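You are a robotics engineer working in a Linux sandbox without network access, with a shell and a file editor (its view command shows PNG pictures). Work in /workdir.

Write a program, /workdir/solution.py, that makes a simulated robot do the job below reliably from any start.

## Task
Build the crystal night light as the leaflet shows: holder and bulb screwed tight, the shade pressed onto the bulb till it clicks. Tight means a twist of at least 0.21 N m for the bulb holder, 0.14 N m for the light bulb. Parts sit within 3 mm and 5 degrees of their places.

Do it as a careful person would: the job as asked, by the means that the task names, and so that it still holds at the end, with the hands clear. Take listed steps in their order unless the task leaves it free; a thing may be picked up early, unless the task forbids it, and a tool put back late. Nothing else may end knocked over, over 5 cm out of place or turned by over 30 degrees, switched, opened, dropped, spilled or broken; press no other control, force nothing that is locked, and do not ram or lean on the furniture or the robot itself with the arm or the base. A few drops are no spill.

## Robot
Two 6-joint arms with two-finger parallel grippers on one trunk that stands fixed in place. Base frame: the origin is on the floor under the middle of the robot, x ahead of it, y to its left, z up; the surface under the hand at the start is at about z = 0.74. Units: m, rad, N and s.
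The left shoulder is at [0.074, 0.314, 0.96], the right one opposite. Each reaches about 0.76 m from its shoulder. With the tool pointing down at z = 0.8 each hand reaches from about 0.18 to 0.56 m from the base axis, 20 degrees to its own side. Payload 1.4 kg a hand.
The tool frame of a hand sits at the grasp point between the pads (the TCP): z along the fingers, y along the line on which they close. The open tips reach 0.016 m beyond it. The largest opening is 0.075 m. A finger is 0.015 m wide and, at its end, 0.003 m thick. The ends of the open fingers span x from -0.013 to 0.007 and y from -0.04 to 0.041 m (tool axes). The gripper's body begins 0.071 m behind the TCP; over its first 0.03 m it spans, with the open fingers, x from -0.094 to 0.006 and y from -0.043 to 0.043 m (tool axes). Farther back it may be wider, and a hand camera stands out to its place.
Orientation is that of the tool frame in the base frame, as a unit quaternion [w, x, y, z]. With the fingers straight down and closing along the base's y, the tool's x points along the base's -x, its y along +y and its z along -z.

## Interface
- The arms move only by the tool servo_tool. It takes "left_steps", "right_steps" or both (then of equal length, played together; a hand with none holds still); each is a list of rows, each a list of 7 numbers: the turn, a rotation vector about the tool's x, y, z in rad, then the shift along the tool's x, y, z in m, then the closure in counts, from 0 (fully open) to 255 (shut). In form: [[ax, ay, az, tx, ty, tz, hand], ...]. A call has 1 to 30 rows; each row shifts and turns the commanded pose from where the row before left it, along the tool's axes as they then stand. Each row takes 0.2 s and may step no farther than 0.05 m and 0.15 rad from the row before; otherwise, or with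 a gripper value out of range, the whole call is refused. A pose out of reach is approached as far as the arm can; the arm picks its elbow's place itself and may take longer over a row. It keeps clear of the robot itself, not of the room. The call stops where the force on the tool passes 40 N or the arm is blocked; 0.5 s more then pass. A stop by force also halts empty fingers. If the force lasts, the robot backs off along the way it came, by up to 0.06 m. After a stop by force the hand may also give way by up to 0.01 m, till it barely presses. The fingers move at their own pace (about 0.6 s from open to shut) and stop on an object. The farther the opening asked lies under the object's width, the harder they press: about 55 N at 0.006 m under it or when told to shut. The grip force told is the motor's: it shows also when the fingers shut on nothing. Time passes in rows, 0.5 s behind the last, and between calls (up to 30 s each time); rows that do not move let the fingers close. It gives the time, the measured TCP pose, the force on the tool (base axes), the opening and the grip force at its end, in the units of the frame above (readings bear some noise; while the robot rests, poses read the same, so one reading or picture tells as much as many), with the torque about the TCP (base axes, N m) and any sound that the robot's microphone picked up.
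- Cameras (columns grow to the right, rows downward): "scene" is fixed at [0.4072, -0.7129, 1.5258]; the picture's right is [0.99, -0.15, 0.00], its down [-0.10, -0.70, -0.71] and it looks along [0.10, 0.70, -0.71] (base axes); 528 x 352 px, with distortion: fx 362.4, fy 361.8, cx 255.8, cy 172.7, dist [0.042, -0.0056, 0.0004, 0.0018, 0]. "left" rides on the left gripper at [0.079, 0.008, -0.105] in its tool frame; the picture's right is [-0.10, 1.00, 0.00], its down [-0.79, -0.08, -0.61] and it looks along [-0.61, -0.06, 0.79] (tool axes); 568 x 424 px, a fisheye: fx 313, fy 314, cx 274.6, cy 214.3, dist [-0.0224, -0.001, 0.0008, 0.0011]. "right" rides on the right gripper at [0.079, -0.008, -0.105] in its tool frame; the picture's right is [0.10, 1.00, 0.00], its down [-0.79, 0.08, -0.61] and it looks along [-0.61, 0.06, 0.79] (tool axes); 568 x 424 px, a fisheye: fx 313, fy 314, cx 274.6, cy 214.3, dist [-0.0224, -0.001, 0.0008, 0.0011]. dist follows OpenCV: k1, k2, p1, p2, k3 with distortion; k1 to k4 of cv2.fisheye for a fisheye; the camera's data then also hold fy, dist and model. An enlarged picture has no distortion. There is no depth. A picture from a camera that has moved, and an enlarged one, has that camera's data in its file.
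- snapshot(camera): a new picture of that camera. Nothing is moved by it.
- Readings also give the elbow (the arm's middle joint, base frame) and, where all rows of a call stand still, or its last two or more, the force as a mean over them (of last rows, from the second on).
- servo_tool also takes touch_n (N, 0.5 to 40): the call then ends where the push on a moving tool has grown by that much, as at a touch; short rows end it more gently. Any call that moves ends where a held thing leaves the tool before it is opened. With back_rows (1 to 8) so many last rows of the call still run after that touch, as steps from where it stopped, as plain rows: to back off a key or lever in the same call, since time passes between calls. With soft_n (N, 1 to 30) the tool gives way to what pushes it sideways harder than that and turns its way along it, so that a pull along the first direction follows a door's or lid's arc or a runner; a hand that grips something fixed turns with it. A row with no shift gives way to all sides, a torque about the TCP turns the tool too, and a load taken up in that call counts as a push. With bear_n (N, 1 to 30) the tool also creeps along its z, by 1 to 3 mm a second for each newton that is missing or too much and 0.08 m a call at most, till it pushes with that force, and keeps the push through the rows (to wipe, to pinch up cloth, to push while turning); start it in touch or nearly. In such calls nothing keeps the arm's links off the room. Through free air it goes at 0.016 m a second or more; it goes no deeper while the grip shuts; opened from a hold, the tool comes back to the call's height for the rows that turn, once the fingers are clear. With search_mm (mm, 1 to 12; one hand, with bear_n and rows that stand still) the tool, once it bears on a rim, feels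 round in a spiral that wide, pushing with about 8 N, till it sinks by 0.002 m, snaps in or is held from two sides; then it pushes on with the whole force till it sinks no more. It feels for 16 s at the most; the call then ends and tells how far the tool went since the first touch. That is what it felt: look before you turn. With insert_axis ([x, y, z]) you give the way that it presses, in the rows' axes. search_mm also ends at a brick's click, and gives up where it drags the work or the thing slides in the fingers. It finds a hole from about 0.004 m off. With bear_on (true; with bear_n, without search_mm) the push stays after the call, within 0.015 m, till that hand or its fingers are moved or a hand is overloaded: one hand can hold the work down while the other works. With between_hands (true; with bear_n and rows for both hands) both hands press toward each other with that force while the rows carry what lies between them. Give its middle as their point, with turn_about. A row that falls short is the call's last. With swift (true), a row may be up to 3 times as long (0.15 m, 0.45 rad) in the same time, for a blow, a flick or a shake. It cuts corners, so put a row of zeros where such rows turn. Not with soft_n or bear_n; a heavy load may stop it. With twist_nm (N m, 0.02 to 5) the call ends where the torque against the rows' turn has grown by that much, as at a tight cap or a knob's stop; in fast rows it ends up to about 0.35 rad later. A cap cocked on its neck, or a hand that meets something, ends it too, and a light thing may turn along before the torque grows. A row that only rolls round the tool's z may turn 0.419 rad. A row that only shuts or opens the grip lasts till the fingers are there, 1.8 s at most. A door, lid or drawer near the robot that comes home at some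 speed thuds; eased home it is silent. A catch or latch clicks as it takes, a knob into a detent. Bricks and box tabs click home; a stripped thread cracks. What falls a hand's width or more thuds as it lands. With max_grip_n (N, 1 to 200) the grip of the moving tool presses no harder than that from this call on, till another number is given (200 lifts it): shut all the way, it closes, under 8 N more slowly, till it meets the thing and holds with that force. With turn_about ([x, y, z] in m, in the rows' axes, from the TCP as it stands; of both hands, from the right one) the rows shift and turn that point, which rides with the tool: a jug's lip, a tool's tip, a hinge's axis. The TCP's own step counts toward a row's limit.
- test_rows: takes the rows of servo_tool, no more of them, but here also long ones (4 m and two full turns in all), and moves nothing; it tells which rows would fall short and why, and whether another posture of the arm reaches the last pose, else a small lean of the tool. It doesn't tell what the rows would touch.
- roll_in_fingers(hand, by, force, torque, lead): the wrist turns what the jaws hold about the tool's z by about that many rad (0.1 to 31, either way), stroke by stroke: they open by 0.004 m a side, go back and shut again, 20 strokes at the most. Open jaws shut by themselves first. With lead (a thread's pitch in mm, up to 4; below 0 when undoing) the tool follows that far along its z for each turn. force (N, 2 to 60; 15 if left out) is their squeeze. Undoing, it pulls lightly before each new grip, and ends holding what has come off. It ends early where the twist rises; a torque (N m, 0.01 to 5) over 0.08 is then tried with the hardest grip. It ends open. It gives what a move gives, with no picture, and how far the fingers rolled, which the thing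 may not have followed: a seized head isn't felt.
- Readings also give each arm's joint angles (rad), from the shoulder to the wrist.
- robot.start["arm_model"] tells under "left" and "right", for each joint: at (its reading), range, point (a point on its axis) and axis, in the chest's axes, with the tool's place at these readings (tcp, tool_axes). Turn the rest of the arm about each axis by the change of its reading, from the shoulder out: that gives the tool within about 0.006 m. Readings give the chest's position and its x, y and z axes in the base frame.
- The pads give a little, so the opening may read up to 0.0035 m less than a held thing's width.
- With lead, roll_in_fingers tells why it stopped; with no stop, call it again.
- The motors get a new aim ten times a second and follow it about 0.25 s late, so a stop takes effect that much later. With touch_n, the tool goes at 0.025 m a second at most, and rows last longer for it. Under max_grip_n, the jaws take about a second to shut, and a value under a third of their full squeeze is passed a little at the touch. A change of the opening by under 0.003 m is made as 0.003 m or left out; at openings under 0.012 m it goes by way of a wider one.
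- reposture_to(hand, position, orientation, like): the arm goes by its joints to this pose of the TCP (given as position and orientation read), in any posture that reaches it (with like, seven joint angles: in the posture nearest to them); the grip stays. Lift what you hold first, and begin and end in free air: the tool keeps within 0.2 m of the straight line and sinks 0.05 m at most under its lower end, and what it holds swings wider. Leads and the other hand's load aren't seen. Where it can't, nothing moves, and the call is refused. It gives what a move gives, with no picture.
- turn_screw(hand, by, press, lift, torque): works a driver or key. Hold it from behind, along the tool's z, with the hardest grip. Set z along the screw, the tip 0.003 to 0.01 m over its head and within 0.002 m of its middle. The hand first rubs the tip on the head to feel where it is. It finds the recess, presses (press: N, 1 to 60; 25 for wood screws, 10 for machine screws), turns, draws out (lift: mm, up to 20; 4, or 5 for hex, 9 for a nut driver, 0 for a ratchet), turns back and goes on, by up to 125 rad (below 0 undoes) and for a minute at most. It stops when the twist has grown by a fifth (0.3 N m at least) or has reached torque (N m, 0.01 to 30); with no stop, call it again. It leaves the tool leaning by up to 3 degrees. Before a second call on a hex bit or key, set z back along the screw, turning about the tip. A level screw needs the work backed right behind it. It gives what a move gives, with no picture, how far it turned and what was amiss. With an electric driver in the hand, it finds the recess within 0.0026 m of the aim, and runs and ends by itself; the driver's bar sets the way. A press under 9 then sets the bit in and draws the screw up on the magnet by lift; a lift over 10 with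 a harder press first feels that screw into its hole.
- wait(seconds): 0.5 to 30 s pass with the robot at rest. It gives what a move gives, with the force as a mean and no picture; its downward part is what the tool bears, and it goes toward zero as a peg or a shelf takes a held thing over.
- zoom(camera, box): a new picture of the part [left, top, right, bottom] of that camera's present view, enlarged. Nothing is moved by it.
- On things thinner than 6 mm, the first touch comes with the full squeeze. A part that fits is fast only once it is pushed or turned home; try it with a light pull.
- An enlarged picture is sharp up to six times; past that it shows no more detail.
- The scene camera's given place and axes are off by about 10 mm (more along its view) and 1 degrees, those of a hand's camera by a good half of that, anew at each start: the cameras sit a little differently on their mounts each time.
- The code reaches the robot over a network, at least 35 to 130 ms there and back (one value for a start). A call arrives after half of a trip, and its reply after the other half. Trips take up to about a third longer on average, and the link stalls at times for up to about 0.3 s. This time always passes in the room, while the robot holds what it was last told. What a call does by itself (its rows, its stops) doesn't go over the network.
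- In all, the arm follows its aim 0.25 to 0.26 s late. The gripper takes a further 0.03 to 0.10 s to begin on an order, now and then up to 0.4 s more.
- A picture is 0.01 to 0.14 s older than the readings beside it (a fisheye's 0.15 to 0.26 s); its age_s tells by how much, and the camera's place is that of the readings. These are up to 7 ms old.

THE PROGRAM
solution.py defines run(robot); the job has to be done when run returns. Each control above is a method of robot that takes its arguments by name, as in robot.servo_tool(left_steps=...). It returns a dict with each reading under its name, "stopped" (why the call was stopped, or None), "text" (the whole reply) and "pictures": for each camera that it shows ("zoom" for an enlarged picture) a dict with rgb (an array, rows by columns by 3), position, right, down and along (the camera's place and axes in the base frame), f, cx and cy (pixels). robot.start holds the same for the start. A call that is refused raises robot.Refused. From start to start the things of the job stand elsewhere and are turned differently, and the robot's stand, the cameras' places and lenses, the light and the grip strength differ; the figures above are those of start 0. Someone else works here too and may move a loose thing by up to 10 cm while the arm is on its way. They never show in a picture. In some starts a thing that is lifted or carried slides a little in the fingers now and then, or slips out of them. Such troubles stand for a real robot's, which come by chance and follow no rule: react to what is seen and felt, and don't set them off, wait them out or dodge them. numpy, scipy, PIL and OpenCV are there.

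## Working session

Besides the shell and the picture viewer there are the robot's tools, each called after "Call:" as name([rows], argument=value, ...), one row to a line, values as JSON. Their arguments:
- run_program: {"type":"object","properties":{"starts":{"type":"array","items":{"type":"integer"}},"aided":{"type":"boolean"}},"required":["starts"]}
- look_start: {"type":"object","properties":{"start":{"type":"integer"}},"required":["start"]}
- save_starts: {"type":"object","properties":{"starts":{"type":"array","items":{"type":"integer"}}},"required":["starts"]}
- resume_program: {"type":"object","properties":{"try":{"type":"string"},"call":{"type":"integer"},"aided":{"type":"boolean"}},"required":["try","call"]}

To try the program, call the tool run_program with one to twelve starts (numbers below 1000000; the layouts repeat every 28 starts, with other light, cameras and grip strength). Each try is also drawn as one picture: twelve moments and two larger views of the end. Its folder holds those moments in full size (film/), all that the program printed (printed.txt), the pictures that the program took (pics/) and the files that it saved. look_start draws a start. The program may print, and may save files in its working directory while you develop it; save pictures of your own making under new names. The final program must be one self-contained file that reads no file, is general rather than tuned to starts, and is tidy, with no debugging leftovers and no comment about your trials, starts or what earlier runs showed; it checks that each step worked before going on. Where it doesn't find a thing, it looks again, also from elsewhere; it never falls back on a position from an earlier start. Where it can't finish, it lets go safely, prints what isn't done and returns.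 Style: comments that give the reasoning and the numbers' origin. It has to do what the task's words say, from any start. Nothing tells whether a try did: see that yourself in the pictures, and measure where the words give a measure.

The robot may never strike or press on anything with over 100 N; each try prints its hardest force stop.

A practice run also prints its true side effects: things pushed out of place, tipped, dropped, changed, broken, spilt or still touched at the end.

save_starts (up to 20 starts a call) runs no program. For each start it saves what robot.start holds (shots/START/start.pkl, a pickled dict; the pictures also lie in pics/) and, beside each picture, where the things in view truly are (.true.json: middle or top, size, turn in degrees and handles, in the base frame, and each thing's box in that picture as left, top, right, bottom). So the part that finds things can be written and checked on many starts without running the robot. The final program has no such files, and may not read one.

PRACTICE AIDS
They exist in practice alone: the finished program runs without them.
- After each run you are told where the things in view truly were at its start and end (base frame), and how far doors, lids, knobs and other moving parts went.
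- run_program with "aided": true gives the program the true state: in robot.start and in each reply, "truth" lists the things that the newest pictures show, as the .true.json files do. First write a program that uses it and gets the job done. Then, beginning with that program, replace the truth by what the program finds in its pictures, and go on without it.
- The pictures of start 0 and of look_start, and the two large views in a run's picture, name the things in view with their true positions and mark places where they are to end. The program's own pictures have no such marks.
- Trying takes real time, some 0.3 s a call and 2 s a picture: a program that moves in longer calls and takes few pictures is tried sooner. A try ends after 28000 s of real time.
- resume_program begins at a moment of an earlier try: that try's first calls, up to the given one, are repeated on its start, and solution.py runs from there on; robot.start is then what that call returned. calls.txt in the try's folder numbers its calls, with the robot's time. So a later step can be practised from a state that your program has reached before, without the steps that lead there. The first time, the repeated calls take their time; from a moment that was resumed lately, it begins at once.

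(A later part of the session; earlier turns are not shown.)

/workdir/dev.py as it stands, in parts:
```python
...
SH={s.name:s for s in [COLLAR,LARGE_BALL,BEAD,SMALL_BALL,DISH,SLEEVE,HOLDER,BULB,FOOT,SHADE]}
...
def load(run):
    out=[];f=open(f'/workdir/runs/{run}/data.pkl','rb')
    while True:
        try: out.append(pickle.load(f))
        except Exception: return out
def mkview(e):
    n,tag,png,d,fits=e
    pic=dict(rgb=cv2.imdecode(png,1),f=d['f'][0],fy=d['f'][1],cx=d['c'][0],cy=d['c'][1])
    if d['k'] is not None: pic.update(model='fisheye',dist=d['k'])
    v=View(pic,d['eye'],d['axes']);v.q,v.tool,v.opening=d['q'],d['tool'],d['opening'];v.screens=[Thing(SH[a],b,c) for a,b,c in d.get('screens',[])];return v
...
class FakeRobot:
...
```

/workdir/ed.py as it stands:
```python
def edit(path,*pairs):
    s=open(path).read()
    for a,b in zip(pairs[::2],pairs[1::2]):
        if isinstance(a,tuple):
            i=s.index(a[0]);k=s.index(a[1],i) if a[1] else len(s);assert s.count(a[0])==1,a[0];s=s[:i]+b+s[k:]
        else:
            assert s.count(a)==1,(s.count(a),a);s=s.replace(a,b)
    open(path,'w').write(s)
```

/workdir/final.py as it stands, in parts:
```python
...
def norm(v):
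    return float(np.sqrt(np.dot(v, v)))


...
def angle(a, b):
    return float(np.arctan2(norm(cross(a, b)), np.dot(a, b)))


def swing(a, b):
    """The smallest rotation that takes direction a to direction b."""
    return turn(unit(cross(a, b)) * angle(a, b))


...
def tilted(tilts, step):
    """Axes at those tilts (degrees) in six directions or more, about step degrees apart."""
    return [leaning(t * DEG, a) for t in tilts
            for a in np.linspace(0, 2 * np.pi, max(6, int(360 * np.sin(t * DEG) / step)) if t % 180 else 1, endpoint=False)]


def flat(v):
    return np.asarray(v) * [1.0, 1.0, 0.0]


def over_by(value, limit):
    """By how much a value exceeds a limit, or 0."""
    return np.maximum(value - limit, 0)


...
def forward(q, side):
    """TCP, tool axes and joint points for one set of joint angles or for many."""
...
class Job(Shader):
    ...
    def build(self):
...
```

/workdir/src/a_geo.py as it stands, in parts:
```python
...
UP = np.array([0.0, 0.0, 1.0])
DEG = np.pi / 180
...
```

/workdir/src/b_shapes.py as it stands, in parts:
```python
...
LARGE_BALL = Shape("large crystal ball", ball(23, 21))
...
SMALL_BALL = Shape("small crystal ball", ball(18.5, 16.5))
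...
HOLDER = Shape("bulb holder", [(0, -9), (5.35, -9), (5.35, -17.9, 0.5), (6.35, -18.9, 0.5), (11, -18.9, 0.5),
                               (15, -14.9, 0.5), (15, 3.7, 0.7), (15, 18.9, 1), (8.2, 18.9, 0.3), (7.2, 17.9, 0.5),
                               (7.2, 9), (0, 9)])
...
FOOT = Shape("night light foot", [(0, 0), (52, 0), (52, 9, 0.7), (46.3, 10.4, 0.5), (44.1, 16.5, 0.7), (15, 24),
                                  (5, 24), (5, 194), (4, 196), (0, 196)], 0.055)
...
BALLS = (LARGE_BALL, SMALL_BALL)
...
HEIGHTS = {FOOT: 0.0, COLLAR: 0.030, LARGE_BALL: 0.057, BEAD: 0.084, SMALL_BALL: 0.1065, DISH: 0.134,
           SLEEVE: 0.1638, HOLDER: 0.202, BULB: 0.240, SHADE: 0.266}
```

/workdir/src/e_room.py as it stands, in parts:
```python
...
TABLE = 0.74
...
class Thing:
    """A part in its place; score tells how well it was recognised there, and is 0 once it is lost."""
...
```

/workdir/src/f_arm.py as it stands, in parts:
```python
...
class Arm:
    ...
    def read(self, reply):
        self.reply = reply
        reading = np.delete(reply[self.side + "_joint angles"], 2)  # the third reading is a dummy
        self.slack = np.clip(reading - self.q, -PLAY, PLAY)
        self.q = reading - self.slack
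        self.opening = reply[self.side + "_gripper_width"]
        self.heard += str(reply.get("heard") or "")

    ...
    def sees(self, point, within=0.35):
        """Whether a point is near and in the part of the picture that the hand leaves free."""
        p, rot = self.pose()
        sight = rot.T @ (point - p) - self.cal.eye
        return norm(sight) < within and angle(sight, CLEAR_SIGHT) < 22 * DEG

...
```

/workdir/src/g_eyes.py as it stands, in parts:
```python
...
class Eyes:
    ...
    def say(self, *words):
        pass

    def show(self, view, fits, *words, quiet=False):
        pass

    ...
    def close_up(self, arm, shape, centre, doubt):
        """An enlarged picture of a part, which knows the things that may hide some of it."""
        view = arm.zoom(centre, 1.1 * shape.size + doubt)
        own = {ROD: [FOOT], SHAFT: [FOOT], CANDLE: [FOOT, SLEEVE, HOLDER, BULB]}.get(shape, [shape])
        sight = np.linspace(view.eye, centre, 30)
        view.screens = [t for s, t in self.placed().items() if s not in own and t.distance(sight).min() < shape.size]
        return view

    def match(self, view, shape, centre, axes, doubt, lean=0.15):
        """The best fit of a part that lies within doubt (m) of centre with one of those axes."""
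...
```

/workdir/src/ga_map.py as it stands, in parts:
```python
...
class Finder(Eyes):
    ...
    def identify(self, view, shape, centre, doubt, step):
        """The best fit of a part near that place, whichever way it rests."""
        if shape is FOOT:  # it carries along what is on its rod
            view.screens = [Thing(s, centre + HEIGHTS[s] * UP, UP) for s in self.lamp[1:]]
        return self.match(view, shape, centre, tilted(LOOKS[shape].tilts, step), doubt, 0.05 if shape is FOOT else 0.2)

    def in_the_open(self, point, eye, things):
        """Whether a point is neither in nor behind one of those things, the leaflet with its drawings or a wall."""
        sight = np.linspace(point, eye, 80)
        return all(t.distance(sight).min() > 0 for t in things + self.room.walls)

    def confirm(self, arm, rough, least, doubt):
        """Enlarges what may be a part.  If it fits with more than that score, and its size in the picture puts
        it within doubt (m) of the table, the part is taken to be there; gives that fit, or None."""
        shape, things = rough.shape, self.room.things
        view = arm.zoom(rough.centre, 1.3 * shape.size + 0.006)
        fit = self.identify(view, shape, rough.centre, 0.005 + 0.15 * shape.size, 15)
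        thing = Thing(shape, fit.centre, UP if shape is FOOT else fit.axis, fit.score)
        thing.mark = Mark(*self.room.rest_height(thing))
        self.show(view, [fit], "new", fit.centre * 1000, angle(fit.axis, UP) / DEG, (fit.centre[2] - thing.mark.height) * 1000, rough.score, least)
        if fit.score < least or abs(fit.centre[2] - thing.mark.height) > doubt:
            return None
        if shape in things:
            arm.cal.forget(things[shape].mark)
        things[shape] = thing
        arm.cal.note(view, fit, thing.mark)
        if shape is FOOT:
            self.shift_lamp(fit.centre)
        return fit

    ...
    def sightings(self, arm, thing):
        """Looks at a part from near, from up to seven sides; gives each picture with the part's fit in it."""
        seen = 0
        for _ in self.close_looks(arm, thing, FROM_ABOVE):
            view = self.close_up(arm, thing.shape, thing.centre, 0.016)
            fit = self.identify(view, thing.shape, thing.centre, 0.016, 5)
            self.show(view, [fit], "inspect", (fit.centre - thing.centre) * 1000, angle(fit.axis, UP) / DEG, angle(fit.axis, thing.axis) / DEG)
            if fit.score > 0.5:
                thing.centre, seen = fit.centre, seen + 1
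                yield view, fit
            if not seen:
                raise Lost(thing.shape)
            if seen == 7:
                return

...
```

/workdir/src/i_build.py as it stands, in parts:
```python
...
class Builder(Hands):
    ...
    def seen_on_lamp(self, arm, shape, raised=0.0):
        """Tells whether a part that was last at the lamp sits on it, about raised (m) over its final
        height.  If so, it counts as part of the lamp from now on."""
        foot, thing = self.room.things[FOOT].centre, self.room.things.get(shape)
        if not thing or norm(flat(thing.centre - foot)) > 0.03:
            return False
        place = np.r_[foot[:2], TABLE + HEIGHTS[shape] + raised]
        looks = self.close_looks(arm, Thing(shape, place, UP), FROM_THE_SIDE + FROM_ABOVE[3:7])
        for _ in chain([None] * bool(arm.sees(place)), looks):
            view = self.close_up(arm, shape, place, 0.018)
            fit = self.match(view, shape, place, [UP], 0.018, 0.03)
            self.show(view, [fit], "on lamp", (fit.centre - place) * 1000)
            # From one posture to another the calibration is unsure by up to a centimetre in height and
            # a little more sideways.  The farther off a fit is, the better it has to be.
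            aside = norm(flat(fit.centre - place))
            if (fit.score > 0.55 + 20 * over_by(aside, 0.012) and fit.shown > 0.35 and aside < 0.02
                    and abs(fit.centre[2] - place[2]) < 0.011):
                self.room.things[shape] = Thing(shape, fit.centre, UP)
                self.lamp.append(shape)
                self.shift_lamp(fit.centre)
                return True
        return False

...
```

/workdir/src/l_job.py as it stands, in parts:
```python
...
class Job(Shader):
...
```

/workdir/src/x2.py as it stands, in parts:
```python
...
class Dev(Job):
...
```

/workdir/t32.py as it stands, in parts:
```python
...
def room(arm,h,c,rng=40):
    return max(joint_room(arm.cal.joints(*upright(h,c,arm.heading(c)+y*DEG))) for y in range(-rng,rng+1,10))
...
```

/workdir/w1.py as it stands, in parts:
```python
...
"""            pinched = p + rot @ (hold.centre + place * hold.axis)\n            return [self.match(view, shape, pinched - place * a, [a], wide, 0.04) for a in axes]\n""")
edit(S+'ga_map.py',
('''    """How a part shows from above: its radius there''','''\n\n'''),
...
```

```bash
cd /workdir && cat > t88.py <<'EOF'
import glob,re,pickle,numpy as np,sys
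from dev import *
for d in sorted(glob.glob('runs/04[1-9]_*')+glob.glob('runs/05*_*')):
    try: L=open(d+'/log.txt').read().splitlines()
    except: continue
    for i,l in enumerate(L):
        if 'left the tool' in l:
            g=[x for x in L[:i] if '=== grasp' in x][-1]
            gr=[x for x in L[:i] if 'gripped' in x][-1]
            t=[x for x in L[i:] if re.match(r'\d+ ',x)][0].split()[0]
            heard=[x.split()[-1] for x in L[i:i+8] if 'HEARD' in x]
            try:
                M=pickle.load(open(d+'/moves.pkl','rb'));m=min(M,key=lambda m:abs(m['t']-int(t))+100*m['ok']);p=forward(m['q'],m['side'])[0]
            except Exception as e: p=np.zeros(3)
            print(d[5:],' '.join(g.split()[3:6]),'grip',gr.split()[0],'drop',t,(p*1000).round(),heard,L[-1][:8],L[-1].count("'")//2)
EOF
python3 t88.py; ls -d runs/04[1-9]_* runs/05[0-35]*_* | wc -l; sed -n '/def route/,/def park/p' src/f_arm.py | tail -62
```

```text
041_start112 bulb holder right grip 494 drop 496 [ 405. -360.  807.] [] 1202 END 9
041_start112 light bulb right grip 792 drop 938 [ 401.  -49. 1007.] [] 1202 END 9
041_start112 light bulb right grip 792 drop 938 [ 401.  -49. 1007.] [] 1202 END 9
041_start112 light bulb right grip 792 drop 1027 [ 403.  -48. 1006.] [] 1202 END 9
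041_start112 light bulb right grip 792 drop 1027 [ 403.  -48. 1006.] [] 1202 END 9
041_start112 light bulb right grip 792 drop 1082 [ 400.  -59. 1004.] [] 1202 END 9
041_start112 light bulb right grip 792 drop 1082 [ 400.  -59. 1004.] [] 1202 END 9
041_start112 light bulb right grip 792 drop 1116 [ 402.  -49. 1007.] [] 1202 END 9
041_start112 light bulb right grip 792 drop 1116 [ 402.  -49. 1007.] [] 1202 END 9
041_start112 light bulb right grip 792 drop 1116 [ 402.  -49. 1007.] [] 1202 END 9
041_start112 light bulb right grip 792 drop 1152 [ 400.  -59. 1006.] [] 1202 END 9
041_start112 light bulb right grip 792 drop 1152 [ 400.  -59. 1006.] [] 1202 END 9
041_start112 light bulb right grip 792 drop 1187 [ 399.  -37. 1012.] [] 1202 END 9
041_start112 light bulb right grip 792 drop 1187 [ 399.  -37. 1012.] [] 1202 END 9
041_start113 light bulb right grip 1047 drop 1197 [ 405. -110. 1017.] [] 1390 END 9
041_start113 light bulb right grip 1047 drop 1197 [ 405. -110. 1017.] [] 1390 END 9
041_start113 light bulb right grip 1047 drop 1233 [ 409. -126. 1005.] [] 1390 END 9
041_start113 light bulb right grip 1047 drop 1233 [ 409. -126. 1005.] [] 1390 END 9
041_start113 light bulb right grip 1047 drop 1291 [ 411. -122. 1009.] [] 1390 END 9
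041_start113 light bulb right grip 1047 drop 1291 [ 411. -122. 1009.] [] 1390 END 9
041_start113 light bulb right grip 1047 drop 1291 [ 411. -122. 1009.] [] 1390 END 9
041_start113 light bulb right grip 1047 drop 1328 [ 406. -122. 1006.] [] 1390 END 9
041_start113 light bulb right grip 1047 drop 1328 [ 406. -122. 1006.] [] 1390 END 9
041_start113 light bulb right grip 1047 drop 1378 [ 411. -126. 1008.] [] 1390 END 9
041_start116 light bulb right grip 668 drop 816 [ 358.    8. 1010.] [] 1243 END 10
041_start116 light bulb right grip 668 drop 816 [ 358.    8. 1010.] [] 1243 END 10
041_start116 light bulb right grip 668 drop 858 [ 361.    4. 1001.] [] 1243 END 10
041_start116 light bulb right grip 668 drop 858 [ 361.    4. 1001.] [] 1243 END 10
041_start116 light bulb right grip 668 drop 858 [ 361.    4. 1001.] [] 1243 END 10
041_start116 light bulb right grip 668 drop 928 [ 359.    5. 1001.] [] 1243 END 10
041_start117 bronze collar left grip 131 drop 135 [505. 246. 868.] [] 1382 END 10
041_start117 light bulb right grip 925 drop 1131 [ 311.  -31. 1016.] [] 1382 END 10
041_start117 light bulb right grip 925 drop 1131 [ 311.  -31. 1016.] [] 1382 END 10
041_start117 light bulb right grip 925 drop 1167 [ 310.  -28. 1010.] [] 1382 END 10
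041_start117 light bulb right grip 925 drop 1167 [ 310.  -28. 1010.] [] 1382 END 10
041_start118 light bulb right grip 728 drop 935 [ 317.    1. 1006.] [] 1083 END 10
041_start118 light bulb right grip 728 drop 935 [ 317.    1. 1006.] [] 1083 END 10
041_start119 bronze collar left grip 129 drop 131 [520. 270. 795.] [] 1256 END 10
041_start119 light bulb right grip 702 drop 850 [ 330.   21. 1009.] [] 1256 END 10
041_start119 light bulb right grip 702 drop 850 [ 330.   21. 1009.] [] 1256 END 10
041_start119 light bulb right grip 702 drop 892 [ 329.   24. 1008.] [] 1256 END 10
041_start119 light bulb right grip 702 drop 892 [ 329.   24. 1008.] [] 1256 END 10
041_start119 light bulb right grip 702 drop 935 [ 331.   14. 1005.] [] 1256 END 10
041_start119 light bulb right grip 702 drop 935 [ 331.   14. 1005.] [] 1256 END 10
041_start119 light bulb right grip 702 drop 988 [ 329.   35. 1009.] [] 1256 END 10
041_start119 light bulb right grip 702 drop 988 [ 329.   35. 1009.] [] 1256 END 10
041_start119 light bulb right grip 702 drop 988 [ 329.   35. 1009.] [] 1256 END 10
041_start119 light bulb right grip 702 drop 1032 [ 329.   22. 1010.] [] 1256 END 10
041_start119 light bulb right grip 702 drop 1032 [ 329.   22. 1010.] [] 1256 END 10
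041_start119 light bulb right grip 702 drop 1080 [ 329.   19. 1006.] [] 1256 END 10
041_start119 light bulb right grip 702 drop 1080 [ 329.   19. 1006.] [] 1256 END 10
041_start121 light bulb right grip 824 drop 1148 [ 343. -110. 1011.] [] 1308 END 9
041_start121 light bulb right grip 824 drop 1148 [ 343. -110. 1011.] [] 1308 END 9
041_start121 light bulb right grip 824 drop 1194 [ 342.  -99. 1009.] [] 1308 END 9
041_start121 light bulb right grip 824 drop 1194 [ 342.  -99. 1009.] [] 1308 END 9
041_start121 light bulb right grip 824 drop 1194 [ 342.  -99. 1009.] [] 1308 END 9
041_start121 light bulb right grip 824 drop 1246 [ 343. -112. 1010.] [] 1308 END 9
041_start121 light bulb right grip 824 drop 1246 [ 343. -112. 1010.] [] 1308 END 9
041_start121 light bulb right grip 824 drop 1294 [ 337. -105. 1010.] [] 1308 END 9
041_start121 light bulb right grip 824 drop 1294 [ 337. -105. 1010.] [] 1308 END 9
041_start122 bronze collar left grip 120 drop 125 [461. -11. 934.] ['thud'] 958 END  10
041_start122 light bulb right grip 668 drop 810 [ 382. -110. 1002.] [] 958 END  10
041_start122 light bulb right grip 668 drop 810 [ 382. -110. 1002.] [] 958 END  10
041_start126 bulb holder right grip 419 drop 423 [ 365. -340.  829.] [] 1107 END 9
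041_start126 light bulb right grip 721 drop 873 [ 418.  -59. 1014.] [] 1107 END 9
041_start126 light bulb right grip 721 drop 873 [ 418.  -59. 1014.] [] 1107 END 9
041_start126 light bulb right grip 721 drop 914 [ 418.  -61. 1015.] [] 1107 END 9
041_start126 light bulb right grip 721 drop 914 [ 418.  -61. 1015.] [] 1107 END 9
041_start126 light bulb right grip 721 drop 949 [ 413.  -41. 1016.] [] 1107 END 9
041_start126 light bulb right grip 721 drop 949 [ 413.  -41. 1016.] [] 1107 END 9
041_start126 light bulb right grip 721 drop 998 [ 418.  -64. 1012.] [] 1107 END 9
041_start126 light bulb right grip 721 drop 1048 [ 418.  -64. 1014.] [] 1107 END 9
041_start126 light bulb right grip 721 drop 1093 [ 418.  -58. 1015.] [] 1107 END 9
041_start126 light bulb right grip 721 drop 1093 [ 418.  -58. 1015.] [] 1107 END 9
041_start129 light bulb right grip 754 drop 900 [ 408.  -52. 1006.] [] 1173 END 9
041_start129 light bulb right grip 754 drop 900 [ 408.  -52. 1006.] [] 1173 END 9
041_start129 light bulb right grip 754 drop 940 [ 415.  -55. 1006.] [] 1173 END 9
041_start129 light bulb right grip 754 drop 940 [ 415.  -55. 1006.] [] 1173 END 9
041_start129 light bulb right grip 754 drop 982 [ 413.  -77. 1004.] [] 1173 END 9
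041_start129 light bulb right grip 754 drop 1033 [ 412.  -65. 1001.] [] 1173 END 9
041_start129 light bulb right grip 754 drop 1033 [ 412.  -65. 1001.] [] 1173 END 9
041_start129 light bulb right grip 754 drop 1080 [ 409.  -80. 1010.] [] 1173 END 9
041_start129 light bulb right grip 754 drop 1080 [ 409.  -80. 1010.] [] 1173 END 9
041_start129 light bulb right grip 754 drop 1118 [ 413.  -76. 1006.] [] 1173 END 9
041_start129 light bulb right grip 754 drop 1118 [ 413.  -76. 1006.] [] 1173 END 9
041_start129 light bulb right grip 754 drop 1159 [ 411.  -75. 1005.] [] 1173 END 9
041_start129 light bulb right grip 754 drop 1159 [ 411.  -75. 1005.] [] 1173 END 9
042_start125 bronze collar left grip 135 drop 136 [302. 453. 795.] [] 1121 END 10
042_start125 light bulb right grip 769 drop 883 [ 280.   89. 1004.] [] 1121 END 10
042_start130 small crystal ball grip 259 drop 264 [396. 198. 946.] [] 999 END  10
043_start124 small lampshade right grip 923 drop 925 [ 481. -326.  867.] [] 1011 END 10
043_start142 bulb holder right grip 425 drop 427 [ 398. -110.  808.] [] 479 END  7
043_start149 drip dish left grip 339 drop 341 [481.  62. 807.] [] 1277 END 10
043_start149 small lampshade right grip 1178 drop 1186 [ 553. -356.  994.] ['thud'] 1277 END 10
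043_start154 bronze collar left grip 133 drop 134 [285. 358. 800.] [] 1446 END 10
044_start141 drip dish left grip 386 drop 388 [474. 336. 828.] [] 1057 END 10
044_start142 large crystal ball grip 182 drop 187 [353. 130. 998.] [] 1092 END 10
044_start142 drip dish left grip 483 drop 489 [345.  40. 988.] ['thud'] 1092 END 10
044_start153 light bulb right grip 826 drop 924 [ 281.   88. 1012.] [] 1186 END 9
047_start168 large crystal ball grip 180 drop 182 [500. 296. 811.] [] 1134 END 10
047_start168 drip dish left grip 444 drop 445 [586. 272. 809.] [] 1134 END 10
047_start176 large crystal ball grip 181 drop 186 [441. 321. 938.] ['thud'] 1117 END 10
047_start176 large crystal ball grip 251 drop 254 [426. 123. 796.] [] 1117 END 10
047_start176 small lampshade right grip 1020 drop 1022 [ 416. -191.  881.] [] 1117 END 10
047_start182 bronze collar left grip 144 drop 150 [356. 262. 913.] [] 1008 END 10
047_start187 bronze collar left grip 117 drop 121 [536. 227. 881.] [] 1090 END 10
052_start196 small crystal ball grip 327 drop 329 [563. 430. 799.] [] 1129 END 10
052_start199 small crystal ball grip 342 drop 344 [371. 254. 811.] [] 1071 END 10
052_start201 light bulb right grip 698 drop 700 [ 266. -208.  815.] [] 1061 END 10
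052_start208 bulb holder right grip 546 drop 783 [ 359. -206.  979.] [] 1083 END 10
052_start208 bulb holder right grip 546 drop 783 [ 359. -206.  979.] [] 1083 END 10
053_start214 drip dish left grip 328 drop 330 [264. 247. 806.] [] 990 END  10
053_start214 drip dish left grip 367 drop 369 [259. 244. 802.] [] 990 END  10
055_start25 small crystal ball grip 339 drop 343 [381. 170. 940.] [] 1175 END 10
055_start25 small lampshade right grip 1042 drop 1044 [ 575. -194.  877.] [] 1175 END 10
055_start50 small crystal ball grip 307 drop 312 [ 383.  256. 1028.] ['thud', 'crash'] 785 END  4
055_start53 drip dish left grip 389 drop 392 [638. 406. 811.] [] 1150 END 10
055_start53 drip dish left grip 428 drop 430 [645. 411. 811.] [] 1150 END 10
94
    def route(self, goal, margin=0.03):
        """Joint waypoints to the goal that keep the margin, but for a cone round each end."""
        ends = np.array([self.q, goal])
        spare, (places, rots) = self.clearance(ends), self.cal.tool(ends)

        def shortfall(stops):
            q = np.concatenate([np.linspace(a, b, 3 + int(np.abs(b - a).max() / 0.06)) for a, b in zip(stops, stops[1:])])
            away = np.linalg.norm(self.cal.tool(q)[0][:, None] - places, axis=2)
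            return float(np.max(np.minimum(margin, (spare - 0.004 + 0.15 * away).min(1)) - self.clearance(q)))

        def raised(k):
            """The end itself, and poses over it that are in reach, leaning more where they must."""
            found = [[]]
            for height in (places[k][2] + 0.05, 0.9, 1.0, 1.08):
                for tip in (0.0, 0.3, 0.6):
                    q = self.cal.joints(np.r_[places[k][:2], height], rots[k] @ turn([0, -tip, 0]))
                    if height > places[k][2] + 0.02 and joint_room(q) > 0.05:
                        found.append([q])
                        break
            return found

        yaw = -ends[:, 0].mean() * MIRROR[self.side][1]
        ahead = np.array([0.06, 0.3 * MIRROR[self.side][1], 0]) + 0.33 * leaning(np.pi / 2, yaw)
        between = [[]] + [[self.cal.joints(ahead + z * UP, attitude(yaw, 0.7))] for z in (1.02, 1.12)]
        ways = [[self.q] + a + m + b + [goal] for a in raised(0) for b in raised(1) for m in between]
        ways.sort(key=lambda w: np.abs(np.diff(w, axis=0) * [2, 2, 2, 1, 1, 0.5]).max(1).sum() + 0.1 * len(w))

        def passable():
            """The ways that keep the margin, shortest first, and then those that keep much of it."""
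            narrow = []
            for way in ways:
                short = shortfall(way)
                if short <= 0:
                    yield way
                elif short < 0.6 * margin:
                    narrow.append((short, way))
            yield from (way for _, way in sorted(narrow, key=lambda pair: pair[0]))

        for way in islice(passable(), 6):
            if self.allows(way[1:]):
                return way[1:]
        raise NoWay("the %s arm has no clear way" % self.side)

    def travel(self, goal, step=0.04, rest=1):
        stops = self.route(goal)
        for q in stops:
            if not self.follow([q], step, rest=rest if q is stops[-1] else 0):
                raise NoWay("the %s arm fell short on its way" % self.side)
        # The command can't be read back.  A miss that friction doesn't explain means it is elsewhere.
        miss, lag = self.q - goal, friction_lag(goal)
        self.command = self.command + miss - np.clip(miss, -lag, lag)

    def park(self):
```

```bash
cd /workdir && cat dev.py | cut -c1-260; sed -n '/^def tilted/,/^$/p' src/*_*.py; sed -n '/^def search/,/^def thread_scale/p' src/c_view.py | head -90; grep -h "TRUTH" runs/05[2-5]_*/log.txt | grep -oE "(holder|t bulb|sleeve|s bead|collar|p dish|pshade) \[[^]]* 7[0-9][0-9]\] t[0-9]+" | sed -E 's/ \[.*\] t/ /' | sort | uniq | awk '{k=$1; if(NF>2)k=$2; a[k]=a[k]" "$NF} END{for(k in a)print k,a[k]}'
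```

```text
import pickle,glob,os,time,sys,traceback
for f in sorted(glob.glob('/workdir/src/[a-w]*_*.py')): exec(open(f).read())
np.set_printoptions(precision=2,suppress=True,linewidth=170)
def draw(v,fits,text='',size=None,crop=None):
    im=np.clip(v.rgb,0,255).astype(np.uint8).copy()
    for f,col in zip(fits,[(255,0,0),(0,255,0),(0,255,255),(255,0,255)]*9):
        _,_,w,u,n=v.lines(f.shape,f.centre,f.axis,5/v.scale(f.centre))
        for p in u:
            if np.abs(p).max()<5000: cv2.circle(im,tuple(int(x) for x in np.round(p*16)),8,col,-1,cv2.LINE_AA,4)
    if crop:
        f=fits[0];c=v.project(f.centre);r=f.shape.reach*v.scale(f.centre)*crop
        k=(size or 400)/2/r;im=cv2.warpAffine(im,np.float32([[k,0,k*(r-c[0])],[0,k,k*(r-c[1])]]),(size or 400,)*2,flags=cv2.INTER_CUBIC)
    elif size: im=cv2.resize(im,(size,int(size*im.shape[0]/im.shape[1])),interpolation=cv2.INTER_AREA)
    for i,t in enumerate(text.split('\n')): cv2.putText(im,t,(3,12+13*i),0,.42,(255,255,0),1,cv2.LINE_AA)
    return im
def sheet(ims,out,cols):
    h=max(i.shape[0] for i in ims);w=max(i.shape[1] for i in ims);M=np.zeros((h*((len(ims)+cols-1)//cols),w*cols,3),np.uint8)
    for k,i in enumerate(ims): M[k//cols*h:k//cols*h+i.shape[0],k%cols*w:k%cols*w+i.shape[1]]=i
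    cv2.imwrite('/workdir/v/'+out,M[...,::-1])
SH={s.name:s for s in [COLLAR,LARGE_BALL,BEAD,SMALL_BALL,DISH,SLEEVE,HOLDER,BULB,FOOT,SHADE]}
def axes_all(tilts,step=20):
    return [leaning(t*DEG,a) for t in tilts for a in np.arange(0,2*np.pi,2*np.pi/max(1,int(360*np.sin(t*DEG)/step)))]
def load(run):
    out=[];f=open(f'/workdir/runs/{run}/data.pkl','rb')
    while True:
        try: out.append(pickle.load(f))
        except Exception: return out
def mkview(e):
    n,tag,png,d,fits=e
    pic=dict(rgb=cv2.imdecode(png,1),f=d['f'][0],fy=d['f'][1],cx=d['c'][0],cy=d['c'][1])
    if d['k'] is not None: pic.update(model='fisheye',dist=d['k'])
    v=View(pic,d['eye'],d['axes']);v.q,v.tool,v.opening=d['q'],d['tool'],d['opening'];v.screens=[Thing(SH[a],b,c) for a,b,c in d.get('screens',[])];return v
SH['rod']=ROD
class FakeRobot:
    def __init__(s,n=19): s.start=pickle.load(open(f'/workdir/shots/{n}/start.pkl','rb'))
def offline(path,n=19):
    j=Job(FakeRobot(n));robot=j.robot
    class U(pickle.Unpickler):
        def persistent_load(u,k): return robot if k=='robot' else SH.get(k)
        def find_class(u,m,k): return globals()[k] if k in globals() and 'numpy' not in m else super().find_class(m,k)
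    j.__dict__.update(U(open('/workdir/runs/'+path+'.pkl','rb')).load())
    j.say=lambda *w:print(*w)
    return j
def tilted(tilts, step):
    """Axes at those tilts (degrees) in six directions or more, about step degrees apart."""
    return [leaning(t * DEG, a) for t in tilts
            for a in np.linspace(0, 2 * np.pi, max(6, int(360 * np.sin(t * DEG) / step)) if t % 180 else 1, endpoint=False)]

def search(view, shape, poses, radius, keep=3):
    """Slides the outline of each trial pose over the picture, up to radius (m) across the view."""
    scale = view.scale(poses[0][0])
    shrink = int(np.clip(scale * shape.radius / 22, 1, 6))
    pad = int(radius * scale / shrink) + 2
    field = view.directions(shrink, 0.9)
    found = []
    for centre, axis in poses:
        _, _, w, u, n = view.lines(shape, centre, axis, max(shape.reach / 14, 2 * shrink / scale))
        if len(u) < 8:
            continue
        cell = np.round(u / shrink).astype(int)
        lo, hi = cell.min(0), cell.max(0) + 1
        stamp = np.zeros((*(hi - lo)[::-1], 2), np.float32)
        np.add.at(stamp, (cell[:, 1] - lo[1], cell[:, 0] - lo[0]),
                  w[:, None] * np.c_[n[:, 0] ** 2 - n[:, 1] ** 2, 2 * n[:, 0] * n[:, 1]])
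        if (hi - lo).max() > 900:
            continue
        window = cv2.warpAffine(field, np.float32([[1, 0, pad - lo[0]], [0, 1, pad - lo[1]]]),
                                tuple(int(x) for x in hi - lo + 2 * pad), flags=cv2.INTER_NEAREST)
        _, best, _, at = cv2.minMaxLoc(cv2.matchTemplate(window, stamp, cv2.TM_CCORR))
        mid = view.project(centre)
        move = swing(view.rays(mid), view.rays(mid + (np.array(at) - pad) * shrink))
        found.append(Fit(shape, view.eye + move @ (centre - view.eye), move @ axis, best / w.sum()))
    return sorted(found, key=lambda f: -f.score)[:keep]


def refine(view, start, place=0.01, lean=0.2, first=0.0012):
    """Pulls the outline onto the edges.  place (m) and lean (rad) tie it to its starting pose."""
    shape, centre, axis = start.shape, start.centre.copy(), start.axis.copy()
    scale = view.scale(centre)
    fine = max(0.8, scale * 1.2e-4)
    blur = 0.7 if fine < 1 else 1.0
    spacing = max(shape.reach / 40, 2.5 / scale)
    for width in np.r_[np.geomspace(max(first * scale, 1.5 * fine), fine, 7), fine]:
        points, tangents, w, u, n = view.lines(shape, centre, axis, spacing)
        ok = view.usable(u) & ~view.covered(points)
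        shown = w[ok].sum() / max(w.sum(), 1)
        if ok.sum() < 12:
            return Fit(shape, centre, axis, 0.0, None, shown)
        points, tangents, w, u, n = points[ok], tangents[ok], w[ok], u[ok], n[ok]
        reach = int(2.5 * width) + 2
        g = view.edges(u, n, reach, blur)
        s = np.arange(1 - reach, reach)
        peak = (g[:, 1:-1] >= g[:, :-2]) & (g[:, 1:-1] > g[:, 2:])
        merit = peak * g[:, 1:-1] ** 2 / (g[:, 1:-1] ** 2 + 0.025 ** 2) * np.exp(-0.25 * (s / width) ** 2)
        k, i = np.argmax(merit * g[:, 1:-1] ** 0.3, 1), np.arange(len(u))
        a, b, c = g[i, k], g[i, k + 1], g[i, k + 2]
        off = s[k] + np.clip(0.5 * (a - c) / (a - 2 * b + c - 1e-9), -0.5, 0.5)
        sure = merit[i, k] * np.exp(0.25 * (s[k] ** 2 - off ** 2) / width ** 2)

        # An edge point and the eye span a plane with the tangent; the model point belongs in it.
        plane = unit(np.cross(view.rays(u + off[:, None] * n), tangents))
        e = np.array(across(axis))
        jac = np.c_[plane, np.cross(points - centre, plane) @ e.T]
        gap = np.sum(plane * (points - view.eye), 1)
        weight = w * sure * (scale / width) ** 2 * min(1, 40 / len(u))
        info = jac.T @ (jac * weight[:, None])
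        tie = np.array([place ** -2] * 3 + [lean ** -2] * 2)
        drift = np.r_[centre - start.centre, e @ cross(start.axis, axis)]
        step = -np.linalg.solve(info + np.diag(tie), jac.T @ (weight * gap) + tie * drift)
        centre, axis = centre + step[:3], turn(step[3:] @ e) @ axis
    lift = np.zeros((5, 6))
    lift[:3, :3], lift[3:, 3:] = np.eye(3), e
    return Fit(shape, centre, axis, float(w @ sure / w.sum()), lift.T @ info @ lift, shown, w.sum() * spacing)


def thread_scale(view, tip):
dish  0 10 11 13 18 19 7
bulb  62 72 73
bead  0 32 36 39 42 43
holder  105 90
pshade  0 4 5 6 7
sleeve  0 70 90
collar  0 18 19 20 21 22 23 25
```

```bash
cd /workdir && cat > t89.py <<'EOF'
from dev import *
j=Job(FakeRobot())
for run in sys.argv[1:]:
  seen=0
  for e in load(run):
    if e[1] in('new','inspect','comb') and e[4][0][0]=='bulb holder':
        v=mkview(e);_,c,a,s=e[4][0];out=[]
        for T in ((0,90,180),(0,76,90,104,180)):
            t=time.time();f=j.match(v,HOLDER,c,tilted(T,{'new':15,'inspect':5,'comb':25}[e[1]]),.008 if e[1]=='new' else .016,.2);out.append('%.2f t%3.0f (%.1fs)'%(f.score,angle(f.axis,UP)/DEG,time.time()-t))
        print(run,e[0],e[1],'%.2f'%s,(c*1000).round(),out);seen+=1
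        if seen>13: break
EOF
python3 t89.py 055_start22 055_start25 053_start200 053_start204
```

```text
055_start22 5 new 0.39 [ 221. -345.  762.] ['0.43 t 91 (0.2s)', '0.70 t106 (0.2s)']
055_start22 10 new 0.63 [ 219. -353.  750.] ['0.63 t 96 (0.1s)', '0.72 t104 (0.2s)']
055_start22 15 new 0.36 [ 301. -172.  747.] ['0.34 t 92 (0.2s)', '0.38 t 75 (0.3s)']
055_start22 155 new 0.28 [ 294. -182.  758.] ['0.27 t  2 (0.2s)', '0.40 t 73 (0.2s)']
055_start22 157 inspect 0.46 [ 222. -353.  752.] ['0.46 t 95 (0.6s)', '0.82 t105 (1.6s)']
055_start22 158 new 0.45 [ 215. -337.  758.] ['0.42 t 89 (0.2s)', '0.69 t106 (0.2s)']
055_start22 160 new 0.50 [ 214. -341.  745.] ['0.48 t 92 (0.1s)', '0.62 t105 (0.2s)']
055_start22 161 new 0.38 [ 293. -182.  763.] ['0.38 t 96 (0.2s)', '0.38 t 96 (0.2s)']
055_start22 163 comb 0.29 [ 248. -330.  717.] ['0.28 t 88 (0.2s)', '0.30 t106 (0.4s)']
055_start22 164 comb 0.14 [ 276. -404.  829.] ['0.20 t 93 (0.3s)', '0.28 t 74 (0.5s)']
055_start22 165 comb 0.10 [ 339. -217.  748.] ['0.09 t  1 (0.3s)', '0.09 t104 (0.4s)']
055_start22 167 new 0.37 [ 305. -171.  745.] ['0.35 t 94 (0.2s)', '0.38 t 78 (0.3s)']
055_start22 169 comb 0.20 [ 232. -384.  798.] ['0.13 t 92 (0.3s)', '0.18 t107 (0.5s)']
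055_start22 170 comb 0.31 [ 323. -348.  832.] ['0.32 t 84 (0.3s)', '0.32 t 84 (0.4s)']
055_start25 5 new 0.32 [ 416. -231.  744.] ['0.31 t  1 (0.2s)', '0.31 t  1 (0.2s)']
055_start25 6 new 0.23 [ 359. -396.  785.] ['0.24 t 90 (0.1s)', '0.29 t 70 (0.2s)']
055_start25 9 new 0.77 [ 439. -288.  767.] ['0.75 t 89 (0.1s)', '0.75 t 89 (0.2s)']
055_start25 10 new 0.43 [ 420. -227.  742.] ['0.39 t 92 (0.2s)', '0.46 t 76 (0.2s)']
055_start25 134 inspect 0.83 [ 440. -288.  767.] ['0.82 t 90 (0.8s)', '0.82 t 90 (2.2s)']
053_start200 6 new 0.78 [ 202. -317.  755.] ['0.78 t 92 (0.1s)', '0.78 t 92 (0.2s)']
053_start200 7 new 0.30 [ 268. -133.  729.] ['0.35 t 89 (0.1s)', '0.37 t 75 (0.2s)']
053_start200 15 new 0.36 [ 278. -134.  748.] ['0.46 t 81 (0.1s)', '0.47 t 98 (0.2s)']
053_start200 16 new 0.44 [ 430. -247.  760.] ['0.41 t 92 (0.1s)', '0.54 t 76 (0.2s)']
053_start200 20 new 0.40 [628. 109. 759.] ['0.40 t 88 (0.2s)', '0.45 t107 (0.3s)']
053_start200 128 inspect 0.83 [ 217. -319.  753.] ['0.83 t 90 (1.1s)', '0.83 t 90 (3.0s)']
053_start204 4 new 0.83 [ 275. -124.  760.] ['0.82 t 90 (0.2s)', '0.82 t 90 (0.3s)']
053_start204 5 new 0.28 [309. -66. 748.] ['0.29 t  1 (0.1s)', '0.41 t 73 (0.2s)']
053_start204 121 inspect 0.82 [ 282. -123.  767.] ['0.82 t 89 (0.9s)', '0.82 t 89 (2.5s)']
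```

```bash
cd /workdir && cat > t90.py <<'EOF'
from dev import *
import collections
j=Job(FakeRobot());R=collections.defaultdict(list)
for d in sorted(sum((glob.glob('runs/'+p) for p in sys.argv[1:]),[])):
  run=d[5:]
  for e in load(run):
    if e[1] in('new','inspect','comb') and SH[e[4][0][0]] not in (FOOT,LARGE_BALL,SMALL_BALL) and .3<e[4][0][3]<.65:
        v=mkview(e);n,c,a,s=e[4][0];sh=SH[n]
        axes=[swing(UP,end)@b for end in (a,-a) for b in tilted((8,16,24),8)]
        f=j.match(v,sh,c,axes,.008);R[n].append(f.score)
        if f.score>.6: print(run,e[0],e[1],n[-6:],'%.2f t%.0f -> %.2f t%.0f'%(s,angle(a,UP)/DEG,f.score,angle(f.axis,UP)/DEG),(f.centre*1000).round())
for n in R: print(n,len(R[n]),np.sort(R[n])[::-1][:12])
EOF
python3 t90.py '053_*' '055_*' '052_*' | cut -c1-150 | tail -50
```

```text
052_start196 4 new holder 0.62 t92 -> 0.61 t92 [ 400. -343.  760.]
052_start197 4 new t bulb 0.63 t68 -> 0.88 t73 [ 309. -417.  750.]
052_start197 24 new collar 0.45 t87 -> 0.64 t95 [224. -65. 761.]
052_start197 124 new sleeve 0.58 t83 -> 0.89 t89 [622. 256. 751.]
052_start199 18 new t bulb 0.58 t71 -> 0.60 t69 [ 630. -321.  788.]
052_start201 96 inspect p dish 0.42 t1 -> 0.82 t167 [262. 222. 751.]
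052_start201 97 new p dish 0.47 t5 -> 0.82 t167 [262. 222. 750.]
052_start202 39 new collar 0.40 t27 -> 0.61 t42 [735.  64. 780.]
052_start205 5 new holder 0.51 t82 -> 0.79 t89 [ 231. -480.  758.]
052_start205 95 inspect p dish 0.62 t10 -> 0.76 t10 [484.  59. 759.]
052_start208 30 new s bead 0.62 t3 -> 0.87 t2 [582. 176. 755.]
052_start209 13 new holder 0.49 t83 -> 0.61 t99 [ 190. -106.  786.]
052_start209 104 comb s bead 0.31 t84 -> 0.87 t74 [358. 150. 692.]
052_start209 217 comb s bead 0.33 t95 -> 0.86 t74 [358. 151. 694.]
052_start209 265 comb s bead 0.63 t12 -> 0.60 t16 [389.  -9. 706.]
052_start209 332 comb s bead 0.31 t96 -> 0.66 t80 [358. 152. 696.]
052_start211 5 new t bulb 0.64 t75 -> 0.84 t76 [ 391. -241.  745.]
053_start212 4 new t bulb 0.63 t76 -> 0.86 t77 [242. -85. 755.]
053_start213 25 new collar 0.50 t89 -> 0.63 t90 [241. -65. 783.]
053_start224 6 new holder 0.59 t91 -> 0.67 t92 [ 405. -341.  757.]
055_start22 10 new holder 0.63 t96 -> 0.72 t104 [ 221. -350.  755.]
055_start22 157 inspect holder 0.46 t95 -> 0.82 t105 [ 224. -349.  759.]
055_start22 172 new holder 0.60 t95 -> 0.73 t105 [ 221. -348.  753.]
055_start22 175 inspect holder 0.47 t96 -> 0.84 t105 [ 224. -349.  759.]
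055_start22 178 new holder 0.50 t91 -> 0.61 t105 [ 221. -342.  754.]
055_start22 190 new holder 0.58 t89 -> 0.72 t104 [ 222. -349.  751.]
055_start22 194 inspect holder 0.48 t96 -> 0.83 t105 [ 223. -349.  759.]
055_start22 209 new holder 0.61 t96 -> 0.75 t105 [ 222. -347.  754.]
055_start22 212 inspect holder 0.46 t95 -> 0.83 t105 [ 223. -349.  759.]
055_start22 227 new holder 0.59 t89 -> 0.72 t104 [ 221. -350.  751.]
055_start22 230 inspect holder 0.49 t96 -> 0.83 t105 [ 223. -349.  759.]
055_start22 244 new holder 0.58 t89 -> 0.71 t104 [ 221. -350.  752.]
055_start22 248 inspect holder 0.47 t95 -> 0.83 t105 [ 222. -349.  759.]
055_start22 263 new holder 0.62 t96 -> 0.71 t104 [ 221. -349.  752.]
055_start22 267 inspect holder 0.47 t95 -> 0.84 t105 [ 224. -349.  760.]
055_start25 104 inspect p dish 0.41 t14 -> 0.75 t11 [647. 407. 758.]
055_start25 105 inspect p dish 0.42 t15 -> 0.80 t11 [646. 407. 756.]
055_start50 12 new holder 0.59 t98 -> 0.81 t105 [ 229. -354.  757.]
055_start53 28 new sleeve 0.59 t4 -> 0.74 t3 [568. 172. 766.]
055_start53 33 new sleeve 0.64 t87 -> 0.65 t94 [285.  58. 746.]
055_start53 104 inspect p dish 0.57 t8 -> 0.66 t8 [645. 407. 754.]
bulb holder 94 [0.84 0.84 0.83 0.83 0.83 0.83 0.82 0.81 0.79 0.75 0.73 0.72]
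small lampshade 109 [0.52 0.51 0.5  0.5  0.5  0.48 0.47 0.47 0.47 0.46 0.46 0.45]
light bulb 24 [0.88 0.86 0.84 0.6  0.54 0.51 0.49 0.48 0.46 0.45 0.44 0.43]
bronze collar 14 [0.64 0.63 0.61 0.53 0.49 0.48 0.48 0.45 0.45 0.43 0.41 0.39]
brass bead 65 [0.87 0.87 0.86 0.66 0.6  0.6  0.59 0.59 0.59 0.57 0.56 0.56]
candle sleeve 58 [0.89 0.74 0.65 0.57 0.55 0.54 0.52 0.52 0.5  0.5  0.49 0.49]
drip dish 12 [0.82 0.82 0.8  0.76 0.75 0.66 0.58 0.56 0.52 0.43 0.42 0.34]
```

```bash
cd /workdir && grep -n "HEIGHTS" src/b_shapes.py | head; grep -n "seen_on_lamp" src/*_*.py; grep -n "class Fit" -A16 src/c_view.py; sed -n '/^class Screwer\|^class .*Builder)/,$p' src/j_screw.py | sed -n '/def screw_in/,$p'
```

```text
136:HEIGHTS = {FOOT: 0.0, COLLAR: 0.030, LARGE_BALL: 0.057, BEAD: 0.084, SMALL_BALL: 0.1065, DISH: 0.134,
src/i_build.py:191:        if not self.seen_on_lamp(arm, shape):
src/i_build.py:194:    def seen_on_lamp(self, arm, shape, raised=0.0):
src/i_build.py:221:        if self.knows(shape) or not self.seen_on_lamp(self.left, shape):
src/j_screw.py:126:        if not self.seen_on_lamp(arm, shape, thread.travel):
src/j_screw.py:212:        if shape not in self.lamp and (self.knows(shape) or not self.seen_on_lamp(self.right, shape, THREADS[shape].travel)):
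src/k_shade.py:159:        if not arm.held and not self.seen_on_lamp(watcher, SHADE):
src/k_shade.py:190:        if SHADE not in self.lamp and (self.knows(SHADE) or not self.seen_on_lamp(self.left, SHADE)):
118:class Fit:
119-    """A part's pose as one picture shows it: the share of its outline that is shown there, and the
120-    share of that which lies on edges (score).  Since a third does so by chance, what speaks for
121-    the pose is the length of outline matched beyond that (support)."""
122-
123-    def __init__(self, shape, centre, axis, score=0.0, info=None, shown=1.0, length=0.0):
124-        self.shape, self.centre, self.axis = shape, np.array(centre, float), np.array(axis, float)
125-        self.score, self.info, self.shown, self.support = score, info, shown, (score - 1 / 3) * length
126-
127-
128-def search(view, shape, poses, radius, keep=3):
129-    """Slides the outline of each trial pose over the picture, up to radius (m) across the view."""
130-    scale = view.scale(poses[0][0])
131-    shrink = int(np.clip(scale * shape.radius / 22, 1, 6))
132-    pad = int(radius * scale / shrink) + 2
133-    field = view.directions(shrink, 0.9)
134-    found = []
    def screw_in(self, shape):
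        """Puts the holder or the bulb on and screws it tight."""
        if not self.knows(FOOT):
            self.locate(FOOT)
        if shape not in self.lamp and (self.knows(shape) or not self.seen_on_lamp(self.right, shape, THREADS[shape].travel)):
            self.left.park()
            self.fetch(self.right, shape, lambda hold: self.first_turn(hold)[0])
            self.left.park()
            self.set_on()
        self.right.park()
        self.steady()
        self.screw(self.room.things[shape])
        self.release_lamp()
```

```bash
cd /workdir && cat > w2.py <<'EOF'
from ed import edit
S='/workdir/src/'
edit(S+'i_build.py',
("    def seen_on_lamp(self","        foot, thing = self.room"),
'''    def sight(self, arm, shape, place, doubt):
        """The fit of an upright part within doubt (m) of a place, or None if it doesn't show there."""
        if not arm.sees(place):
            return None
        view = self.close_up(arm, shape, place, doubt)
        fit = self.match(view, shape, place, [UP], doubt, 0.03)
        self.show(view, [fit], "on lamp", (fit.centre - place) * 1000, doubt)
        return fit if fit.score > 0.55 and fit.shown > 0.35 else None

    def sight_on_lamp(self, arm, shape, place):
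        """The fit of a part at its place on the lamp, or None."""
        fit = self.sight(arm, shape, place, 0.018)
        # From one posture to another the calibration is mostly right within a centimetre in height and
        # a little more sideways.  The farther off a fit is, the better it has to be.
        if fit and abs(fit.centre[2] - place[2]) < 0.011:
            aside = norm(flat(fit.centre - place))
            if aside < 0.02 and fit.score > 0.55 + 20 * over_by(aside, 0.012):
                return fit
        return self.sight_over_last(arm, shape, place)

    def sight_over_last(self, arm, shape, place):
        """The same, measured from the part under it, which an error of the calibration misplaces just as far."""
        below = np.r_[place[:2], TABLE + HEIGHTS[self.lamp[-1]]]
        base = self.sight(arm, self.lamp[-1], below, 0.025)
        fit = base and self.sight(arm, shape, place + base.centre - below, 0.005)
        return fit if fit and norm(fit.centre - base.centre - (place - below)) < 0.006 else None

    def seen_on_lamp(self, arm, shape, raised=0.0):
        """Tells whether a part that was last at the lamp sits on it, about raised (m) over its final
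        height.  If so, it counts as part of the lamp from now on."""
''',
("        for _ in chain([None] * bool(arm.sees(place)), looks):","                self.room.things[shape] = Thing(shape, fit.centre, UP)"),
'''        for _ in chain([None], looks):
            fit = self.sight_on_lamp(arm, shape, place)
            if fit:
''')
edit(S+'ga_map.py',
"    def in_the_open(self",
'''    def study(self, view, shape, centre, doubt, step):
        """The same in an enlarged picture, where a part can also be told when it rests askew on something."""
        fit = self.identify(view, shape, centre, doubt, step)
        if 0.3 < fit.score < 0.68 and shape is not FOOT and shape not in BALLS:
            axes = [swing(UP, end) @ axis for end in (fit.axis, -fit.axis) for axis in tilted((8, 16, 24), 8)]
            askew = self.match(view, shape, fit.centre, axes, 0.008)
            if askew.score > 0.68:  # with so many poses to choose from, likenesses fit with up to 0.65
                return askew
        return fit

    def in_the_open(self''',
"fit = self.identify(view, shape, rough.centre, 0.005 + 0.15 * shape.size, 15)","fit = self.study(view, shape, rough.centre, 0.005 + 0.15 * shape.size, 15)",
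"fit = self.identify(view, thing.shape, thing.centre, 0.016, 5)","fit = self.study(view, thing.shape, thing.centre, 0.016, 5)")
EOF
PYTHONPATH=. python3 w2.py && sed -n '/def seen_on_lamp/,/def stack/p' src/i_build.py; sed -n '/def sees/,/def zoom/p;/def zoom/,/^$/p' src/f_arm.py; grep -n "sight\b" src/*_*.py | grep -v "^src/i_build" | cut -c1-110 | head -20
cat > src/e26.py <<'EOF'
_sol=Dev.sight_on_lamp
def sol(s,arm,shape,place):
    f=_sol(s,arm,shape,place)
    if f:
        g=s.sight_over_last(arm,shape,place);s.say('REL',shape.name[-6:],bool(g),(g.centre-f.centre)*1000 if g else '')
    return f
Dev.sight_on_lamp=sol
def experiment(j): j.build()
EOF
python3 t41.py 1 13 22
```

```text
    def seen_on_lamp(self, arm, shape, raised=0.0):
        """Tells whether a part that was last at the lamp sits on it, about raised (m) over its final
        height.  If so, it counts as part of the lamp from now on."""
        foot, thing = self.room.things[FOOT].centre, self.room.things.get(shape)
        if not thing or norm(flat(thing.centre - foot)) > 0.03:
            return False
        place = np.r_[foot[:2], TABLE + HEIGHTS[shape] + raised]
        looks = self.close_looks(arm, Thing(shape, place, UP), FROM_THE_SIDE + FROM_ABOVE[3:7])
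        for _ in chain([None], looks):
            fit = self.sight_on_lamp(arm, shape, place)
            if fit:
                self.room.things[shape] = Thing(shape, fit.centre, UP)
                self.lamp.append(shape)
                self.shift_lamp(fit.centre)
                return True
        return False

    def stack(self, shape):
    def sees(self, point, within=0.35):
        """Whether a point is near and in the part of the picture that the hand leaves free."""
        p, rot = self.pose()
        sight = rot.T @ (point - p) - self.cal.eye
        return norm(sight) < within and angle(sight, CLEAR_SIGHT) < 22 * DEG

    def zoom(self, centre, radius):
    def zoom(self, centre, radius):
        """An enlarged picture of the ball of that radius round the centre."""
        u = self.aim(centre)
        half = np.clip(radius * self.lens.scale(centre), 48, 200)  # 48 px is six times enlarged
        if np.any(np.abs(u - self.lens.size / 2) > self.lens.size / 2 + half / 2):
            raise Trouble("out of the camera's view")
        u = np.clip(u, half, self.lens.size - half)
        box = [int(x) for x in np.r_[np.round(u) - int(half), np.round(u) + int(half)]]
        return self.view(self.robot.zoom(camera=self.side, box=box)["pictures"]["zoom"])

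src/c_view.py:213:    nearer end shows true up to 54 degrees from the line of sight."""
src/f_arm.py:398:        sight = rot.T @ (point - p) - self.cal.eye
src/f_arm.py:399:        return norm(sight) < within and angle(sight, CLEAR_SIGHT) < 22 * DEG
src/g_eyes.py:57:        sight = np.linspace(view.eye, centre, 30)
src/g_eyes.py:58:        view.screens = [t for s, t in self.placed().items() if s not in own and t.distance(si
src/g_eyes.py:104:            there, sight = view.eye + ratio * (fit.centre - view.eye), unit(flat(fit.centre 
src/g_eyes.py:105:            starts = [fit.centre] + [there + aside * cross(UP, sight) for aside in (-0.0005,
src/g_eyes.py:107:                      key=lambda f: f.score - 40 * clearness * abs((f.centre - there) @ sigh
src/g_eyes.py:108:            self.say("  thread", (fit.centre - there) @ sight * 1000, clearness)
src/ga_map.py:184:        sight = np.linspace(point, eye, 80)
src/ga_map.py:185:        return all(t.distance(sight).min() > 0 for t in things + self.room.walls)
src/ga_map.py:221:                sight = best.centre - view.eye
src/ga_map.py:222:                known.centre = view.eye + sight * (known.centre[2] - view.eye[2]) / sight[2]
src/k_shade.py:200:        # With the bulb hidden, distances are unsure: only what lies across the line of sig
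--- 1
   end 10 t 492 calls 265 cpu 9
--- 13
   end 10 t 478 calls 256 cpu 8Traceback (most recent call last):
  File "/workdir/t41.py", line 36, in <module>
    j=make(n);j.robot=j.left.robot=j.right.robot=R=Sim(j,j.robot.start)
  File "/workdir/t40.py", line 4, in make
    j=Job(FakeRobot(n));T=truth(n);j.say=lambda *w:print(*w)
          ~~~~~~~~~^^^
  File "/workdir/dev.py", line 35, in __init__
    def __init__(s,n=19): s.start=pickle.load(open(f'/workdir/shots/{n}/start.pkl','rb'))
                                              ~~~~^^^^^^^^^^^^^^^^^^^^^^^^^^^^^^^^^^^^^^
FileNotFoundError: [Errno 2] No such file or directory: '/workdir/shots/22/start.pkl'
```

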